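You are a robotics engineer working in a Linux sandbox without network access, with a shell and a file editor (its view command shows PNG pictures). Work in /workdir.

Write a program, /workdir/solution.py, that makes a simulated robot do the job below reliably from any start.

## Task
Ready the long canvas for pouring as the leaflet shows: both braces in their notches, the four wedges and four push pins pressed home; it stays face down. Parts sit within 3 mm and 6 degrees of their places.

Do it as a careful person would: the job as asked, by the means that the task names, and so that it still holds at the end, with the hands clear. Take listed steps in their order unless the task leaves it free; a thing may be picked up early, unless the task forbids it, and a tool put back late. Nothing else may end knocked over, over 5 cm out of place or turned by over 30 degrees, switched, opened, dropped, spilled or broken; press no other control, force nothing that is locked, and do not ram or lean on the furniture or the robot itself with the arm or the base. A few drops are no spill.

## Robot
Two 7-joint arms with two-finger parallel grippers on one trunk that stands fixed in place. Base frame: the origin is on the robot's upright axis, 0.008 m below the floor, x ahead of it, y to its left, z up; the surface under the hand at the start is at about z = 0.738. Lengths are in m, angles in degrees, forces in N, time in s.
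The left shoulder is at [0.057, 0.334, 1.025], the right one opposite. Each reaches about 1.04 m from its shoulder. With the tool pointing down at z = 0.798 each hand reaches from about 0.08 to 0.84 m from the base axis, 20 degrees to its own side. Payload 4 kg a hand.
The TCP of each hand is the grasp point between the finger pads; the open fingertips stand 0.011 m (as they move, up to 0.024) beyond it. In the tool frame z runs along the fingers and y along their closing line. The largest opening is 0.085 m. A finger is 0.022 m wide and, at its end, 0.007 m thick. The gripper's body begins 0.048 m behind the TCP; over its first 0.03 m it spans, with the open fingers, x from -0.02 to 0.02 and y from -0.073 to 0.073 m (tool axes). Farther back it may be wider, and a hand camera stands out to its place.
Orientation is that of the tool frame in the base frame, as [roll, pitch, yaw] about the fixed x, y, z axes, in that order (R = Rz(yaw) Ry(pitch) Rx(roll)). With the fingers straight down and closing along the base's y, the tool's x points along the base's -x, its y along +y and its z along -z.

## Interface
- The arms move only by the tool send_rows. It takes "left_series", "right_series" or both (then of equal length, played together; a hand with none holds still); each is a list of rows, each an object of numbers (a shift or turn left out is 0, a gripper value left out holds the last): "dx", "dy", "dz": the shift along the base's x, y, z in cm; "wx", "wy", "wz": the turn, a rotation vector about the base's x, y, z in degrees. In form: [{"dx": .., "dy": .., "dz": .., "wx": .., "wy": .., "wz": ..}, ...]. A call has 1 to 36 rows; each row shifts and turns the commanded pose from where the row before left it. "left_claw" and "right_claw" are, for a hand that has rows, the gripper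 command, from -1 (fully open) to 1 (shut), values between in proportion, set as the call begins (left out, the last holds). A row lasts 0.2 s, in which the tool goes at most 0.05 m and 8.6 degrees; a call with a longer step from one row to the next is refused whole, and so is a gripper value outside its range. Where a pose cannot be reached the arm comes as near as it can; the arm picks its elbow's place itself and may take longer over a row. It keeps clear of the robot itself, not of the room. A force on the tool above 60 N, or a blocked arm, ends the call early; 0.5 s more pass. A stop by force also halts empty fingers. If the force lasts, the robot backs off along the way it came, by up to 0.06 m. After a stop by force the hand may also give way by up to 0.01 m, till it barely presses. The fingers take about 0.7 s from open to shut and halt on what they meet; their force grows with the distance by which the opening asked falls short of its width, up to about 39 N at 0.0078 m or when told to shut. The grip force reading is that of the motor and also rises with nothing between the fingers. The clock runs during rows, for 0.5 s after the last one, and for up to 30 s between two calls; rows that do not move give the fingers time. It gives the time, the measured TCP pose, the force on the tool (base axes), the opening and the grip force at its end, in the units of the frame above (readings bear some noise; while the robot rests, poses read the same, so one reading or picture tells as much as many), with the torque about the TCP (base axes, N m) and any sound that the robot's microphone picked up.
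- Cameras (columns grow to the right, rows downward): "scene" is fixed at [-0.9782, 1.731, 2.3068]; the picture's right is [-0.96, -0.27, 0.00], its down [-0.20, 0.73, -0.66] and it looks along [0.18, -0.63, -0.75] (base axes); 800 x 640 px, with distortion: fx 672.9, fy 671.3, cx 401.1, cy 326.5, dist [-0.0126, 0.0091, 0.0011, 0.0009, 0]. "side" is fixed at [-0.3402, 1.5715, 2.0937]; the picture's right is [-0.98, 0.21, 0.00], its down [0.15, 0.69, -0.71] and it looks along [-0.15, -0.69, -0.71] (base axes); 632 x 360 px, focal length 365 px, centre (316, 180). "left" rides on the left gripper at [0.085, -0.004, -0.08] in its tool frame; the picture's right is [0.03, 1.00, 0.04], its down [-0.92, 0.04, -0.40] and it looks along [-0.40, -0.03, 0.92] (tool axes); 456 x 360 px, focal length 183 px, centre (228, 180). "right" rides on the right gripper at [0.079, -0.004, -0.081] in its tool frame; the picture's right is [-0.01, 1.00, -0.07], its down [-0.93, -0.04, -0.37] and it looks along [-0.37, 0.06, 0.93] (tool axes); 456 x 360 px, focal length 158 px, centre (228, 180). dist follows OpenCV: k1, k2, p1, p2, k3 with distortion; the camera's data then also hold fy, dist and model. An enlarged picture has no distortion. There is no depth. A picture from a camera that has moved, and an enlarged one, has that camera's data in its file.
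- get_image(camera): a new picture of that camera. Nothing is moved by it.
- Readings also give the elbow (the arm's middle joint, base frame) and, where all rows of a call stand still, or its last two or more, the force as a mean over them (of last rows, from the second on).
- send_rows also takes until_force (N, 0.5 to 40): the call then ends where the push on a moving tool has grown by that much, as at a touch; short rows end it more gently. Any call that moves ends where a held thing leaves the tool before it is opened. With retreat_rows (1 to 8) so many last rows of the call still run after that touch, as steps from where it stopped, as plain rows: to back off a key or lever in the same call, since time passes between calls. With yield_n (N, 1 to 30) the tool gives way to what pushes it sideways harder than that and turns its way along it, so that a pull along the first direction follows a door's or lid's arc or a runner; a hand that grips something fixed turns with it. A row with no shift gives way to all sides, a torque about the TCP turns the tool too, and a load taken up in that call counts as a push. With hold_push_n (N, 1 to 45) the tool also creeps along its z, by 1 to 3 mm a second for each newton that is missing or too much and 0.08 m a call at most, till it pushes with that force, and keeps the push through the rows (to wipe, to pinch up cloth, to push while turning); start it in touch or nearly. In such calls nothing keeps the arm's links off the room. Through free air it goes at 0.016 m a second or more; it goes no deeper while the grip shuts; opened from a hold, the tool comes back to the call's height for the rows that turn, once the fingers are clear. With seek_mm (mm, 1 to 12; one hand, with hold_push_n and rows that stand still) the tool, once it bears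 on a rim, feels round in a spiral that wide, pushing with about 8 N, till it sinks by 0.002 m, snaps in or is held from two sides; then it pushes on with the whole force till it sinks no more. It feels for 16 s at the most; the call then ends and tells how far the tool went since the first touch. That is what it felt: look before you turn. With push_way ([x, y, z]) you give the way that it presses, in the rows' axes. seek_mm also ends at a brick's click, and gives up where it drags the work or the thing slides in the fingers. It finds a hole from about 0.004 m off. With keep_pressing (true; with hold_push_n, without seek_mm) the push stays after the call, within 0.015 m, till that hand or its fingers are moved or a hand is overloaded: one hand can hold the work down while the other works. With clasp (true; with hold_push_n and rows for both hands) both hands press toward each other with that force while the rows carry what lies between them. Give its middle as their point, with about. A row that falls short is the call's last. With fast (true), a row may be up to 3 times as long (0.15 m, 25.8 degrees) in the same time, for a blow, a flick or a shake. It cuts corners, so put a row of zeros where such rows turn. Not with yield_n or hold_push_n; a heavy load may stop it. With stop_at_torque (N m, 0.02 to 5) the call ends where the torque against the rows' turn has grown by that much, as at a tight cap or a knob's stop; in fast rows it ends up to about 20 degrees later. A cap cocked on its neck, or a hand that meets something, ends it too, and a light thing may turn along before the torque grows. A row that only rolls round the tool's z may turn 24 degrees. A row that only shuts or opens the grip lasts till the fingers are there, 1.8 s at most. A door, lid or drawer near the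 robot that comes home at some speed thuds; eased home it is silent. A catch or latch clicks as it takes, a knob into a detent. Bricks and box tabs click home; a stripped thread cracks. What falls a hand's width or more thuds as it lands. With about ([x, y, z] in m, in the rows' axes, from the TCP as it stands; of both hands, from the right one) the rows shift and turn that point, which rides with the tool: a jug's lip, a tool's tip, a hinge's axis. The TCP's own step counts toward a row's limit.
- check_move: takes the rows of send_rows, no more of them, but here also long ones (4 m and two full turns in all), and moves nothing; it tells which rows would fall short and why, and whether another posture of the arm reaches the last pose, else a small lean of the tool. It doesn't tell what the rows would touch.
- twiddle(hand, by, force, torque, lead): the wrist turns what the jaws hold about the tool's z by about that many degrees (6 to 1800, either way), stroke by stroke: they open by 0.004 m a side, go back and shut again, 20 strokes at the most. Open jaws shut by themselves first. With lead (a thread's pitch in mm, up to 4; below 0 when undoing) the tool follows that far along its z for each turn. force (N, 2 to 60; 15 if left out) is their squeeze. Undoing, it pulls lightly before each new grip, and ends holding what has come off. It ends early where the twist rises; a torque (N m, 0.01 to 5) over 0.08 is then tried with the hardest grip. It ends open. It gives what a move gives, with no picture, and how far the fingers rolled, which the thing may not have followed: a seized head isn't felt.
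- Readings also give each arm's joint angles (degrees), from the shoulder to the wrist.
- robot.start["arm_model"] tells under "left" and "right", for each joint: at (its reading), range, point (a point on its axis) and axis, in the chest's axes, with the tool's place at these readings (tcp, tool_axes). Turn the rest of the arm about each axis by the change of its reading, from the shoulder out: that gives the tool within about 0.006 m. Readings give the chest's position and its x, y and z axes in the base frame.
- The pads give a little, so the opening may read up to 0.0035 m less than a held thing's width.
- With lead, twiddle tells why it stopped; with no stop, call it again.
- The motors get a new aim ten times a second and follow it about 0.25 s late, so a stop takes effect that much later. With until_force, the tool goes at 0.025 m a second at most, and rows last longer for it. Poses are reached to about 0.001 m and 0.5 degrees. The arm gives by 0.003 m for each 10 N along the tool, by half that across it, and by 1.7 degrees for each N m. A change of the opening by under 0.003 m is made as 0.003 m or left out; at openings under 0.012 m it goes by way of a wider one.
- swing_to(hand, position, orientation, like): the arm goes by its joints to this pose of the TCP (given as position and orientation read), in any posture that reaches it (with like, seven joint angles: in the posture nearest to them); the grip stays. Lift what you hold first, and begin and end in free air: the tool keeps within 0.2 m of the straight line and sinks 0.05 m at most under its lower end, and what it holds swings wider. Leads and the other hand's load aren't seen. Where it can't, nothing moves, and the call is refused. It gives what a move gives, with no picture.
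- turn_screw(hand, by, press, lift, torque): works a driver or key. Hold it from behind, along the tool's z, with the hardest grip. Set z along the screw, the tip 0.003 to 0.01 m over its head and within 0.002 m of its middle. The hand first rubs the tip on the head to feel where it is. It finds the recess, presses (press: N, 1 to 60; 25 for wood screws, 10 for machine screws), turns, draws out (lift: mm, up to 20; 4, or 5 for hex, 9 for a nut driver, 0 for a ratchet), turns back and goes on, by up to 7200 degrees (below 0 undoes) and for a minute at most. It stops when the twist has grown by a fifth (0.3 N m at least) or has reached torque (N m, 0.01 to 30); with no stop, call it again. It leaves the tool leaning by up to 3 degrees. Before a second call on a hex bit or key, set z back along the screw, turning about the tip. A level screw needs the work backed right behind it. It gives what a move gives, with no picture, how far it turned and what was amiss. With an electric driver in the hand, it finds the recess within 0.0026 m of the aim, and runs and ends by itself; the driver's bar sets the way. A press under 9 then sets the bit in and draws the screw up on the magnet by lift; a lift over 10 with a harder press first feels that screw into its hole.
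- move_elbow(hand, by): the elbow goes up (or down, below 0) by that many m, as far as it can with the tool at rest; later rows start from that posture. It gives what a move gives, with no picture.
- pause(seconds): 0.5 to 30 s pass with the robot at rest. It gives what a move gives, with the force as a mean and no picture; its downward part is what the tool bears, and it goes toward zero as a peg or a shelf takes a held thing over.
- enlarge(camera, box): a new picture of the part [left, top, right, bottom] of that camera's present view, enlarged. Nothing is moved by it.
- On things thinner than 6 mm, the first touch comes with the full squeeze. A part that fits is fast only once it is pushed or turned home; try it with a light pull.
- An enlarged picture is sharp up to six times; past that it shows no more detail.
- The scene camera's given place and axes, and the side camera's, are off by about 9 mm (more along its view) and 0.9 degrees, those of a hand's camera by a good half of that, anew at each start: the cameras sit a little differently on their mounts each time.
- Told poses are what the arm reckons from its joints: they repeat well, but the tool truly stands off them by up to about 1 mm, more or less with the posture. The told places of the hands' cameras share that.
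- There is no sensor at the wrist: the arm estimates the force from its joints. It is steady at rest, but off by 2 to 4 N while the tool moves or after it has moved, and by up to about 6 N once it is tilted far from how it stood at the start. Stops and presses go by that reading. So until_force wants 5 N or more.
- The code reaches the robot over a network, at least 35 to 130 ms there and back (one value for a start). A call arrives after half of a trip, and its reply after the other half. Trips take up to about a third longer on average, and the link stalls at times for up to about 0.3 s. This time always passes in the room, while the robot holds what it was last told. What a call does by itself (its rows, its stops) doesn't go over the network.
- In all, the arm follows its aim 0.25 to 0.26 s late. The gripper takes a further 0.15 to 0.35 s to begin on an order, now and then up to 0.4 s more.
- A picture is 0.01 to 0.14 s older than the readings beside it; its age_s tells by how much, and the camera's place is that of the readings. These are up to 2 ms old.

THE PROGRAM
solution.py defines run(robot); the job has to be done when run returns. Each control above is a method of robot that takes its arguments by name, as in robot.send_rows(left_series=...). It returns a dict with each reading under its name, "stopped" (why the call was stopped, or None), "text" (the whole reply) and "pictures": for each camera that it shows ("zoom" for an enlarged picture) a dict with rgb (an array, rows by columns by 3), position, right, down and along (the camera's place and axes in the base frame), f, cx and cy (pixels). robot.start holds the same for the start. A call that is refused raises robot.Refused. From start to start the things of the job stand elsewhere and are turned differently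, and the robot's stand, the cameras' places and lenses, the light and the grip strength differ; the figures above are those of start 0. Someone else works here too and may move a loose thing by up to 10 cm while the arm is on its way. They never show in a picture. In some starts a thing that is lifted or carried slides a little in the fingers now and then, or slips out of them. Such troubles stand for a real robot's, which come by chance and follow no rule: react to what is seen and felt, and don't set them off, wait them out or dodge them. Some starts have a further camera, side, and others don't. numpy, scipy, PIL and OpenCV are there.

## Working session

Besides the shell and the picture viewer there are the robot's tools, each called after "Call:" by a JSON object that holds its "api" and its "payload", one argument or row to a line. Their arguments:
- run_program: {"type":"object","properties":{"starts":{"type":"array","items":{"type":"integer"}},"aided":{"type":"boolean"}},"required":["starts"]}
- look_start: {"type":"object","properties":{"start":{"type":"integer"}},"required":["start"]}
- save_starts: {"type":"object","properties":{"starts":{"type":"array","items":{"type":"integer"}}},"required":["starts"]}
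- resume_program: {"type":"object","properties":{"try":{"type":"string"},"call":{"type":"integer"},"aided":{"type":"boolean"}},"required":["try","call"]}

Start 0 reads:
time_s: 0.0
left_position: [0.4835, 0.2504, 1.0265]
left_orientation: [-179.9, 0.1, -179.9]
left_contact_force: [0.0, 0.0, 0.0]
left_torque: [0.0, 0.0, 0.0]
left_gripper_width: 0.0853
left_finger_force: 0.1
left_joint angles: [-33.4, 38.7, -79.1, 87.2, 38.0, 85.2, 133.6]
left_elbow: [0.2698, 0.4809, 1.357]
right_position: [0.4474, -0.104, 1.1033]
right_orientation: [-180.0, -0.1, -180.0]
right_contact_force: [0.0, 0.0, 0.0]
right_torque: [0.0, 0.0, 0.0]
right_gripper_width: 0.0853
right_finger_force: 0.0
right_joint angles: [15.6, 20.3, -22.2, 72.7, 7.5, 88.5, 143.3]
right_elbow: [0.2001, -0.297, 1.42]
chest position: [-0.0001, 0.0, 1.0246]
chest axes: [[1.0, 0.0, 0.0], [0.0, 1.0, 0.0], [0.0, 0.0, 1.0]]
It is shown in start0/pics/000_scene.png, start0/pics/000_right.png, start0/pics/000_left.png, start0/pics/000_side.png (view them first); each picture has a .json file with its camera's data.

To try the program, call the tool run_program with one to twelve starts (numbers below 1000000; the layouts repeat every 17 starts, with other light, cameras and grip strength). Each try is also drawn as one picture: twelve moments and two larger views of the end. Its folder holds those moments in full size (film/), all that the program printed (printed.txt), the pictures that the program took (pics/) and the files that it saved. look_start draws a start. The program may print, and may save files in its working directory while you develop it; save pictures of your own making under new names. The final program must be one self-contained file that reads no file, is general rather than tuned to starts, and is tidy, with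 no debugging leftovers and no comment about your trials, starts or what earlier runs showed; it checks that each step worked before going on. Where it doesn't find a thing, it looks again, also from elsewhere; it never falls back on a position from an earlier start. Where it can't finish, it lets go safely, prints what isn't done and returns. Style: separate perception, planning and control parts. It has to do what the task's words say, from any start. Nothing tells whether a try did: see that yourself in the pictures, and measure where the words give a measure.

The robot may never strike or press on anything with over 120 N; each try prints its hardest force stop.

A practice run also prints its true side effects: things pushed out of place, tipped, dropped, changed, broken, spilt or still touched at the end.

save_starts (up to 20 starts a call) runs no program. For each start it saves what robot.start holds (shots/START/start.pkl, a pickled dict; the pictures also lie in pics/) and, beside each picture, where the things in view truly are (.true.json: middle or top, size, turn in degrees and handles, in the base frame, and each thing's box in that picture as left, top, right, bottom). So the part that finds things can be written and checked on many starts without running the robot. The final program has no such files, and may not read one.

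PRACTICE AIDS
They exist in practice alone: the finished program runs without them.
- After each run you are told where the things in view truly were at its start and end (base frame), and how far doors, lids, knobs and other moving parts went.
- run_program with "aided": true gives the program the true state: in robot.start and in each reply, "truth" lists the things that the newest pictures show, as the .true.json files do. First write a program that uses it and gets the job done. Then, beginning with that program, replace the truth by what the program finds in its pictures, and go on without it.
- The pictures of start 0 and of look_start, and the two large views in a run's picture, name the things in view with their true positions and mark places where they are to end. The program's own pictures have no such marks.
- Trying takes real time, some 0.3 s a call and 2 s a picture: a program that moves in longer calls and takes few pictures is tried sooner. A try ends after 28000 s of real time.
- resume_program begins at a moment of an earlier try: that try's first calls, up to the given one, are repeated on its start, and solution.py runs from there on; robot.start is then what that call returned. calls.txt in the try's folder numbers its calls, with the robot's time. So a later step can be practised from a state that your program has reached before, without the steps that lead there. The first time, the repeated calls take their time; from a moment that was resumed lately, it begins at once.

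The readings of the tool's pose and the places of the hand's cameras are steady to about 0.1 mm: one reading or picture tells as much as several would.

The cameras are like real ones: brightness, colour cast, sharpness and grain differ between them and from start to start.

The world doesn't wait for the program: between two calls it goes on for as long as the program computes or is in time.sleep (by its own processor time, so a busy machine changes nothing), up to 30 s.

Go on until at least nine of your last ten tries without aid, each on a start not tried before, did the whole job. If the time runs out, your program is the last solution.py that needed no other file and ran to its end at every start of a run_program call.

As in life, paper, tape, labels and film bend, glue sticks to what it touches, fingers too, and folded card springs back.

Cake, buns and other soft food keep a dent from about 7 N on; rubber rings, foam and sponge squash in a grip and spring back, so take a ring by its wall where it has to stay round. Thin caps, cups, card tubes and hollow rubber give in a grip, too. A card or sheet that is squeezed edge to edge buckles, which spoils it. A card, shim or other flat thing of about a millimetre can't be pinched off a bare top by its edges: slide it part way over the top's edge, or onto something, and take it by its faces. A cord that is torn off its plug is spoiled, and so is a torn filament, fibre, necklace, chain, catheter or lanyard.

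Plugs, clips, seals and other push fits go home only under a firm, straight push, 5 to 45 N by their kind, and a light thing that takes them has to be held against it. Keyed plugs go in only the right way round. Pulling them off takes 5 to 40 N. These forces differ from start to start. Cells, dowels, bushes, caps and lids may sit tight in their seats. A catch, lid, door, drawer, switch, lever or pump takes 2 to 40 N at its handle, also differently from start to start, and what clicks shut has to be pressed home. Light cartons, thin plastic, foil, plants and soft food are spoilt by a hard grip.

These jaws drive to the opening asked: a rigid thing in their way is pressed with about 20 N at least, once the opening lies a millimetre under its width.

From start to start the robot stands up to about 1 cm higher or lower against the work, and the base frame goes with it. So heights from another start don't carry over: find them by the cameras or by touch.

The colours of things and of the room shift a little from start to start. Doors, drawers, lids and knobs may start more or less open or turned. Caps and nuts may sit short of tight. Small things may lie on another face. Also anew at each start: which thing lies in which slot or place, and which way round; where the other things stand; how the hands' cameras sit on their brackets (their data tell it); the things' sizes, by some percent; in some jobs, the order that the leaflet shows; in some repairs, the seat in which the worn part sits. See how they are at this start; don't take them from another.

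```bash
cd /workdir; ls -laR . | head -50; for f in start0/pics/*.json; do echo $f; cat $f; echo; done; nproc; free -g; python3 -V
```

```text
.:
total 16
drwxr-xr-x  4 agent agent 4096 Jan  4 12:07 .
drwxr-xr-x 22 root  root  4096 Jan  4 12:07 ..
drwxr-xr-x  2 agent agent 4096 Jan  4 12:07 pics
drwxr-xr-x  3 agent agent 4096 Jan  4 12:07 start0

./pics:
total 8
drwxr-xr-x 2 agent agent 4096 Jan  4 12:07 .
drwxr-xr-x 4 agent agent 4096 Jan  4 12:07 ..

./start0:
total 12
drwxr-xr-x 3 agent agent 4096 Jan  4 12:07 .
drwxr-xr-x 4 agent agent 4096 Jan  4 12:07 ..
drwxr-xr-x 2 agent agent 4096 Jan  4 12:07 pics

./start0/pics:
total 1656
drwxr-xr-x 2 agent agent   4096 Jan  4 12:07 .
drwxr-xr-x 3 agent agent   4096 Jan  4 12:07 ..
-rw-r--r-- 1 agent agent    199 Jan  1  1970 000_left.json
-rw-r--r-- 1 agent agent 245030 Jan  1  1970 000_left.png
-rw-r--r-- 1 agent agent    196 Jan  1  1970 000_right.json
-rw-r--r-- 1 agent agent 267454 Jan  1  1970 000_right.png
-rw-r--r-- 1 agent agent    276 Jan  1  1970 000_scene.json
-rw-r--r-- 1 agent agent 770554 Jan  1  1970 000_scene.png
-rw-r--r-- 1 agent agent    198 Jan  1  1970 000_side.json
-rw-r--r-- 1 agent agent 376853 Jan  1  1970 000_side.png
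start0/pics/000_left.json
{"position": [0.3994, 0.2455, 1.1059], "right": [-0.0292, 0.9988, -0.0403], "down": [0.917, 0.0427, 0.3966], "along": [0.3979, -0.0254, -0.9171], "f": 182.7, "cx": 228.0, "cy": 180.0, "age_s": 0.079}
start0/pics/000_right.json
{"position": [0.369, -0.1075, 1.1832], "right": [0.015, 0.9976, 0.0673], "down": [0.9296, -0.0387, 0.3664], "along": [0.3681, 0.057, -0.9281], "f": 158.5, "cx": 228.0, "cy": 180.0, "age_s": 0.079}
start0/pics/000_scene.json
{"position": [-0.9782, 1.731, 2.3068], "right": [-0.963, -0.2693, 0.0], "down": [-0.2032, 0.7266, -0.6563], "along": [0.1768, -0.6321, -0.7545], "f": 672.9, "cx": 401.1, "cy": 326.5, "fy": 671.3, "dist": [-0.0126, 0.0091, 0.0011, 0.0009, 0], "model": "radial", "age_s": 0.076}
start0/pics/000_side.json
{"position": [-0.3402, 1.5715, 2.0937], "right": [-0.9779, 0.2093, 0.0], "down": [0.1484, 0.6933, -0.7052], "along": [-0.1476, -0.6896, -0.709], "f": 364.7, "cx": 316.0, "cy": 180.0, "age_s": 0.072}
2
               total        used        free      shared  buff/cache   available
Mem:               3           0           3           0           0           3
Swap:              0           0           0
Python 3.13.15
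```

View /workdir/start0/pics/000_scene.png

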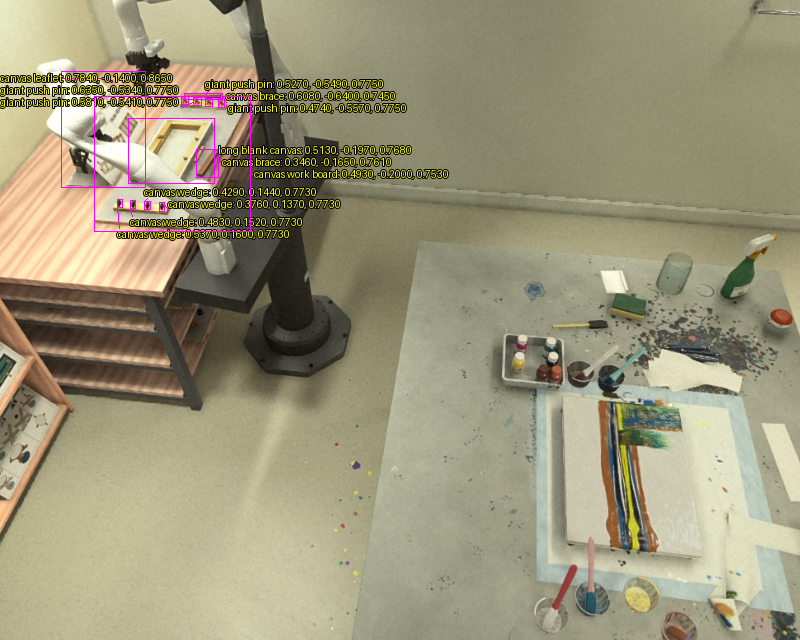

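View /workdir/start0/pics/000_right.png

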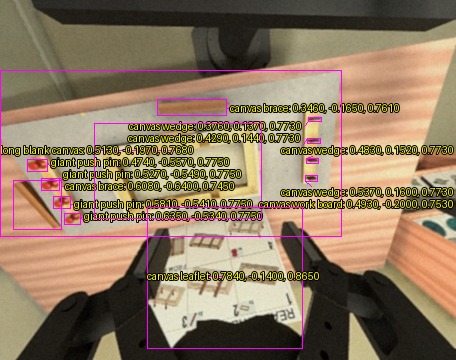

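View /workdir/start0/pics/000_left.png

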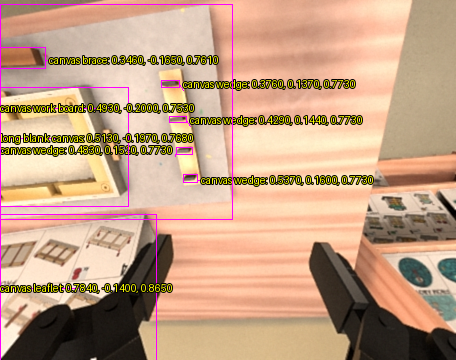

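View /workdir/start0/pics/000_side.png

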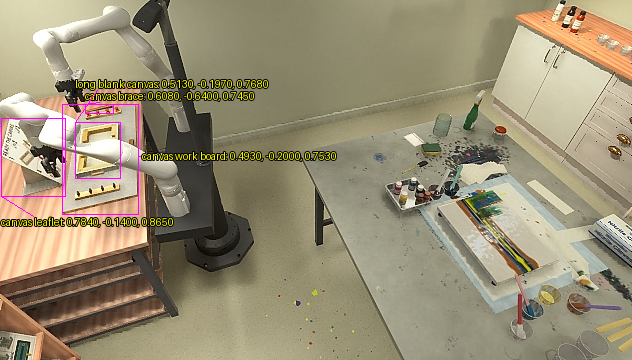

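Call:
{"api": "save_starts", "payload": {
  "starts": [0,1,2,3,4,5,6,7,8,9,10,11,12,13,14,15,16]
}}

```text
shots/0: start.pkl, pics/000_scene.true.json, pics/000_right.true.json, pics/000_left.true.json, pics/000_side.true.json
shots/1: start.pkl, pics/000_scene.true.json, pics/000_right.true.json, pics/000_left.true.json, pics/000_side.true.json
shots/2: start.pkl, pics/000_scene.true.json, pics/000_right.true.json, pics/000_left.true.json, pics/000_side.true.json
shots/3: start.pkl, pics/000_scene.true.json, pics/000_right.true.json, pics/000_left.true.json, pics/000_side.true.json
shots/4: start.pkl, pics/000_scene.true.json, pics/000_right.true.json, pics/000_left.true.json, pics/000_side.true.json
shots/5: start.pkl, pics/000_scene.true.json, pics/000_right.true.json, pics/000_left.true.json, pics/000_side.true.json
shots/6: start.pkl, pics/000_scene.true.json, pics/000_right.true.json, pics/000_left.true.json, pics/000_side.true.json
shots/7: start.pkl, pics/000_scene.true.json, pics/000_right.true.json, pics/000_left.true.json, pics/000_side.true.json
shots/8: start.pkl, pics/000_scene.true.json, pics/000_right.true.json, pics/000_left.true.json, pics/000_side.true.json
shots/9: start.pkl, pics/000_scene.true.json, pics/000_right.true.json, pics/000_left.true.json, pics/000_side.true.json
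shots/10: start.pkl, pics/000_scene.true.json, pics/000_right.true.json, pics/000_left.true.json, pics/000_side.true.json
shots/11: start.pkl, pics/000_scene.true.json, pics/000_right.true.json, pics/000_left.true.json, pics/000_side.true.json
shots/12: start.pkl, pics/000_scene.true.json, pics/000_right.true.json, pics/000_left.true.json, pics/000_side.true.json
shots/13: start.pkl, pics/000_scene.true.json, pics/000_right.true.json, pics/000_left.true.json, pics/000_side.true.json
shots/14: start.pkl, pics/000_scene.true.json, pics/000_right.true.json, pics/000_left.true.json, pics/000_side.true.json
shots/15: start.pkl, pics/000_scene.true.json, pics/000_right.true.json, pics/000_left.true.json, pics/000_side.true.json
shots/16: start.pkl, pics/000_scene.true.json, pics/000_right.true.json, pics/000_left.true.json, pics/000_side.true.json
```

```bash
cd /workdir; ls -la shots/0 shots/0/pics; cat shots/0/pics/000_scene.true.json; echo; python3 -c "
import pickle
s=pickle.load(open('shots/0/start.pkl','rb'))
for k,v in s.items():
    if k=='pictures':
        for c,p in v.items(): print(c,{a:(b if a!='rgb' else b.shape) for a,b in p.items()})
    else: print(k,repr(v))
"; pip list 2>/dev/null
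```

```text
shots/0:
total 3148
drwxr-xr-x  3 agent agent    4096 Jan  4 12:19 .
drwxr-xr-x 19 agent agent    4096 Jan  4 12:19 ..
drwxr-xr-x  2 agent agent    4096 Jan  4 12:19 pics
-rw-r--r--  1 agent agent 3208683 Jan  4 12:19 start.pkl

shots/0/pics:
total 1664
drwxr-xr-x 2 agent agent   4096 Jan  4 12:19 .
drwxr-xr-x 3 agent agent   4096 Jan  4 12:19 ..
-rw-r--r-- 1 agent agent    199 Jan  1  1970 000_left.json
-rw-r--r-- 1 agent agent 238883 Jan  1  1970 000_left.png
-rw-r--r-- 1 agent agent   2140 Jan  1  1970 000_left.true.json
-rw-r--r-- 1 agent agent    196 Jan  1  1970 000_right.json
-rw-r--r-- 1 agent agent 257585 Jan  1  1970 000_right.png
-rw-r--r-- 1 agent agent   2286 Jan  1  1970 000_right.true.json
-rw-r--r-- 1 agent agent    276 Jan  1  1970 000_scene.json
-rw-r--r-- 1 agent agent 789681 Jan  1  1970 000_scene.png
-rw-r--r-- 1 agent agent   2291 Jan  1  1970 000_scene.true.json
-rw-r--r-- 1 agent agent    198 Jan  1  1970 000_side.json
-rw-r--r-- 1 agent agent 371211 Jan  1  1970 000_side.png
-rw-r--r-- 1 agent agent   2034 Jan  1  1970 000_side.true.json
{"time_s": 0.0, "things": [{"name": "canvas brace", "centre": [0.346, -0.165, 0.761], "size": [0.024, 0.16, 0.016], "yaw": -177.0, "tilt": 0, "foot_top_z": [0.753, 0.769], "box": [196, 149, 218, 177]}, {"name": "canvas brace", "centre": [0.608, -0.64, 0.745], "size": [0.024, 0.16, 0.016], "yaw": -74.0, "tilt": 0, "foot_top_z": [0.738, 0.753], "box": [184, 93, 222, 99]}, {"name": "canvas wedge", "centre": [0.376, 0.137, 0.773], "size": [0.022, 0.006, 0.03], "yaw": 98.0, "tilt": 0, "foot_top_z": [0.758, 0.788], "box": [159, 202, 164, 211]}, {"name": "giant push pin", "centre": [0.474, -0.557, 0.775], "size": [0.027, 0.027, 0.034], "yaw": -82.0, "tilt": 0, "foot_top_z": [0.758, 0.792], "box": [218, 98,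 224, 107]}, {"name": "canvas wedge", "centre": [0.429, 0.144, 0.773], "size": [0.022, 0.006, 0.03], "yaw": 98.0, "tilt": 0, "foot_top_z": [0.758, 0.788], "box": [144, 201, 150, 209]}, {"name": "giant push pin", "centre": [0.527, -0.549, 0.775], "size": [0.027, 0.027, 0.034], "yaw": -82.0, "tilt": 0, "foot_top_z": [0.758, 0.792], "box": [205, 98, 212, 106]}, {"name": "canvas wedge", "centre": [0.483, 0.152, 0.773], "size": [0.022, 0.006, 0.03], "yaw": -84.0, "tilt": 0, "foot_top_z": [0.758, 0.788], "box": [130, 200, 135, 208]}, {"name": "giant push pin", "centre": [0.581, -0.541, 0.775], "size": [0.027, 0.027, 0.034], "yaw": -82.0, "tilt": 0, "foot_top_z": [0.758, 0.792], "box": [193, 97, 201, 105]}, {"name": "canvas wedge", "centre": [0.537, 0.16, 0.773], "size": [0.022, 0.006, 0.03], "yaw": 100.0, "tilt": 0, "foot_top_z": [0.758, 0.788], "box": [117, 199, 122, 207]}, {"name": "giant push pin", "centre": [0.635, -0.534, 0.775], "size": [0.027, 0.027, 0.034], "yaw": 151.0, "tilt": 0, "foot_top_z": [0.758, 0.792], "box": [181, 96, 188, 104]}, {"name": "long blank canvas", "centre": [0.513, -0.197, 0.768], "size": [0.4, 0.2, 0.03], "yaw": -82.0, "tilt": 0, "foot_top_z": [0.753, 0.783], "box": [128, 118, 214, 183]}, {"name": "canvas work board", "centre": [0.493, -0.2, 0.753], "size": [0.848, 0.335, 0.032], "yaw": -82.0, "tilt": 0, "foot_top_z": [0.738, 0.769], "box": [94, 96, 250, 231]}, {"name": "canvas leaflet", "centre": [0.784, -0.14, 0.865], "size": [0.403, 0.185, 0.254], "yaw": -78.0, "tilt": 0, "foot_top_z": [0.738, 0.992], "box": [61, 71, 145, 187]}]}
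stopped None
text 'time_s: 0.0\nleft_position: [0.4835, 0.2504, 1.0265]\nleft_orientation: [-179.9, 0.1, -179.9]\nleft_contact_force: [0.0, 0.0, 0.0]\nleft_torque: [0.0, 0.0, 0.0]\nleft_gripper_width: 0.0853\nleft_finger_force: 0.1\nleft_joint angles: [-33.4, 38.7, -79.1, 87.2, 38.0, 85.2, 133.6]\nleft_elbow: [0.2698, 0.4809, 1.357]\nright_position: [0.4474, -0.104, 1.1033]\nright_orientation: [-180.0, -0.1, -180.0]\nright_contact_force: [0.0, 0.0, 0.0]\nright_torque: [0.0, 0.0, 0.0]\nright_gripper_width: 0.0853\nright_finger_force: 0.0\nright_joint angles: [15.6, 20.3, -22.2, 72.7, 7.5, 88.5, 143.3]\nright_elbow: [0.2001, -0.297, 1.42]\nchest position: [-0.0001, 0.0, 1.0246]\nchest axes: [[1.0, 0.0, 0.0], [0.0, 1.0, 0.0], [0.0, 0.0, 1.0]]'
time_s 0.0
left_position [0.4835, 0.2504, 1.0265]
left_orientation [-179.9, 0.1, -179.9]
left_contact_force [0.0, 0.0, 0.0]
left_torque [0.0, 0.0, 0.0]
left_gripper_width 0.0853
left_finger_force 0.1
left_joint angles [-33.4, 38.7, -79.1, 87.2, 38.0, 85.2, 133.6]
left_elbow [0.2698, 0.4809, 1.357]
right_position [0.4474, -0.104, 1.1033]
right_orientation [-180.0, -0.1, -180.0]
right_contact_force [0.0, 0.0, 0.0]
right_torque [0.0, 0.0, 0.0]
right_gripper_width 0.0853
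right_finger_force 0.0
right_joint angles [15.6, 20.3, -22.2, 72.7, 7.5, 88.5, 143.3]
right_elbow [0.2001, -0.297, 1.42]
chest position [-0.0001, 0.0, 1.0246]
chest axes [[1.0, 0.0, 0.0], [0.0, 1.0, 0.0], [0.0, 0.0, 1.0]]
scene {'position': array([-0.9782,  1.731 ,  2.3068]), 'right': array([-0.963 , -0.2693,  0.    ]), 'down': array([-0.2032,  0.7266, -0.6563]), 'along': array([ 0.1768, -0.6321, -0.7545]), 'f': 672.9, 'cx': 401.1, 'cy': 326.5, 'fy': 671.3, 'dist': array([-0.0126,  0.0091,  0.0011,  0.0009,  0.    ]), 'model': 'radial', 'age_s': 0.076, 'rgb': (640, 800, 3)}
right {'position': array([ 0.369 , -0.1075,  1.1832]), 'right': array([0.015 , 0.9976, 0.0673]), 'down': array([ 0.9296, -0.0387,  0.3664]), 'along': array([ 0.3681,  0.057 , -0.9281]), 'f': 158.5, 'cx': 228.0, 'cy': 180.0, 'age_s': 0.079, 'rgb': (360, 456, 3)}
left {'position': array([0.3994, 0.2455, 1.1059]), 'right': array([-0.0292,  0.9988, -0.0403]), 'down': array([0.917 , 0.0427, 0.3966]), 'along': array([ 0.3979, -0.0254, -0.9171]), 'f': 182.7, 'cx': 228.0, 'cy': 180.0, 'age_s': 0.079, 'rgb': (360, 456, 3)}
side {'position': array([-0.3402,  1.5715,  2.0937]), 'right': array([-0.9779,  0.2093,  0.    ]), 'down': array([ 0.1484,  0.6933, -0.7052]), 'along': array([-0.1476, -0.6896, -0.709 ]), 'f': 364.7, 'cx': 316.0, 'cy': 180.0, 'age_s': 0.072, 'rgb': (360, 632, 3)}
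arm_model {'left': {'at': [-33.43, 38.67, -79.06, 87.21, 38.05, 85.25, 133.59], 'range': [[-175.0, 175.0], [-126.0, 126.0], [-175.0, 175.0], [2.0, 145.0], [-175.0, 175.0], [-117.0, 117.0], [-175.0, 175.0]], 'point': [[0.06, 0.33, -0.1284], [0.057, 0.3345, 0.0], [0.1632, 0.4122, 0.1643], [0.2695, 0.4809, 0.3324], [0.4098, 0.3271, 0.3196], [0.4826, 0.2507, 0.3111], [0.4829, 0.2504, 0.1436]], 'axis': [[0.0, 0.0, -1.0], [-0.5509, 0.8346, 0.0], [0.5215, 0.3442, 0.7808], [0.5352, 0.5807, -0.6135], [0.6892, -0.7201, -0.0803], [0.7225, 0.6913, 0.001], [0.0025, -0.0011, -1.0]], 'slides': [False, False, False, False, False, False, False], 'tcp': [0.4833, 0.2503, 0.0016], 'tool_axes': [[-1.0, -0.0025, -0.0025], [-0.0025, 1.0, -0.0011], [0.0025, -0.0011, -1.0]]}, 'right': {'at': [15.58, 20.27, -22.19, 72.65, 7.5, 88.53, 143.3], 'range': [[-175.0, 175.0], [-126.0, 126.0], [-175.0, 175.0], [2.0, 145.0], [-175.0, 175.0], [-117.0, 117.0], [-175.0, 175.0]], 'point': [[0.06, -0.33, -0.1284], [0.0614, -0.3352, 0.0], [0.1334, -0.3217, 0.1973], [0.1998, -0.2971, 0.3955], [0.3631, -0.1674, 0.3908], [0.4478, -0.104, 0.388], [0.4476, -0.1039, 0.2206]], 'axis': [[0.0, 0.0, 1.0], [-0.2686, 0.9633, 0.0], [-0.3338, -0.0931, -0.9381], [-0.59, 0.7967, 0.1309], [-0.8013, -0.5977, 0.0265], [-0.5979, 0.8016, 0.0005], [0.001, 0.0002, 1.0]], 'slides': [False, False, False, False, False, False, False], 'tcp': [0.4474, -0.1039, 0.0785], 'tool_axes': [[-1.0, -0.0003, 0.001], [-0.0003, 1.0, -0.0002], [-0.001, -0.0002, -1.0]]}}
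```

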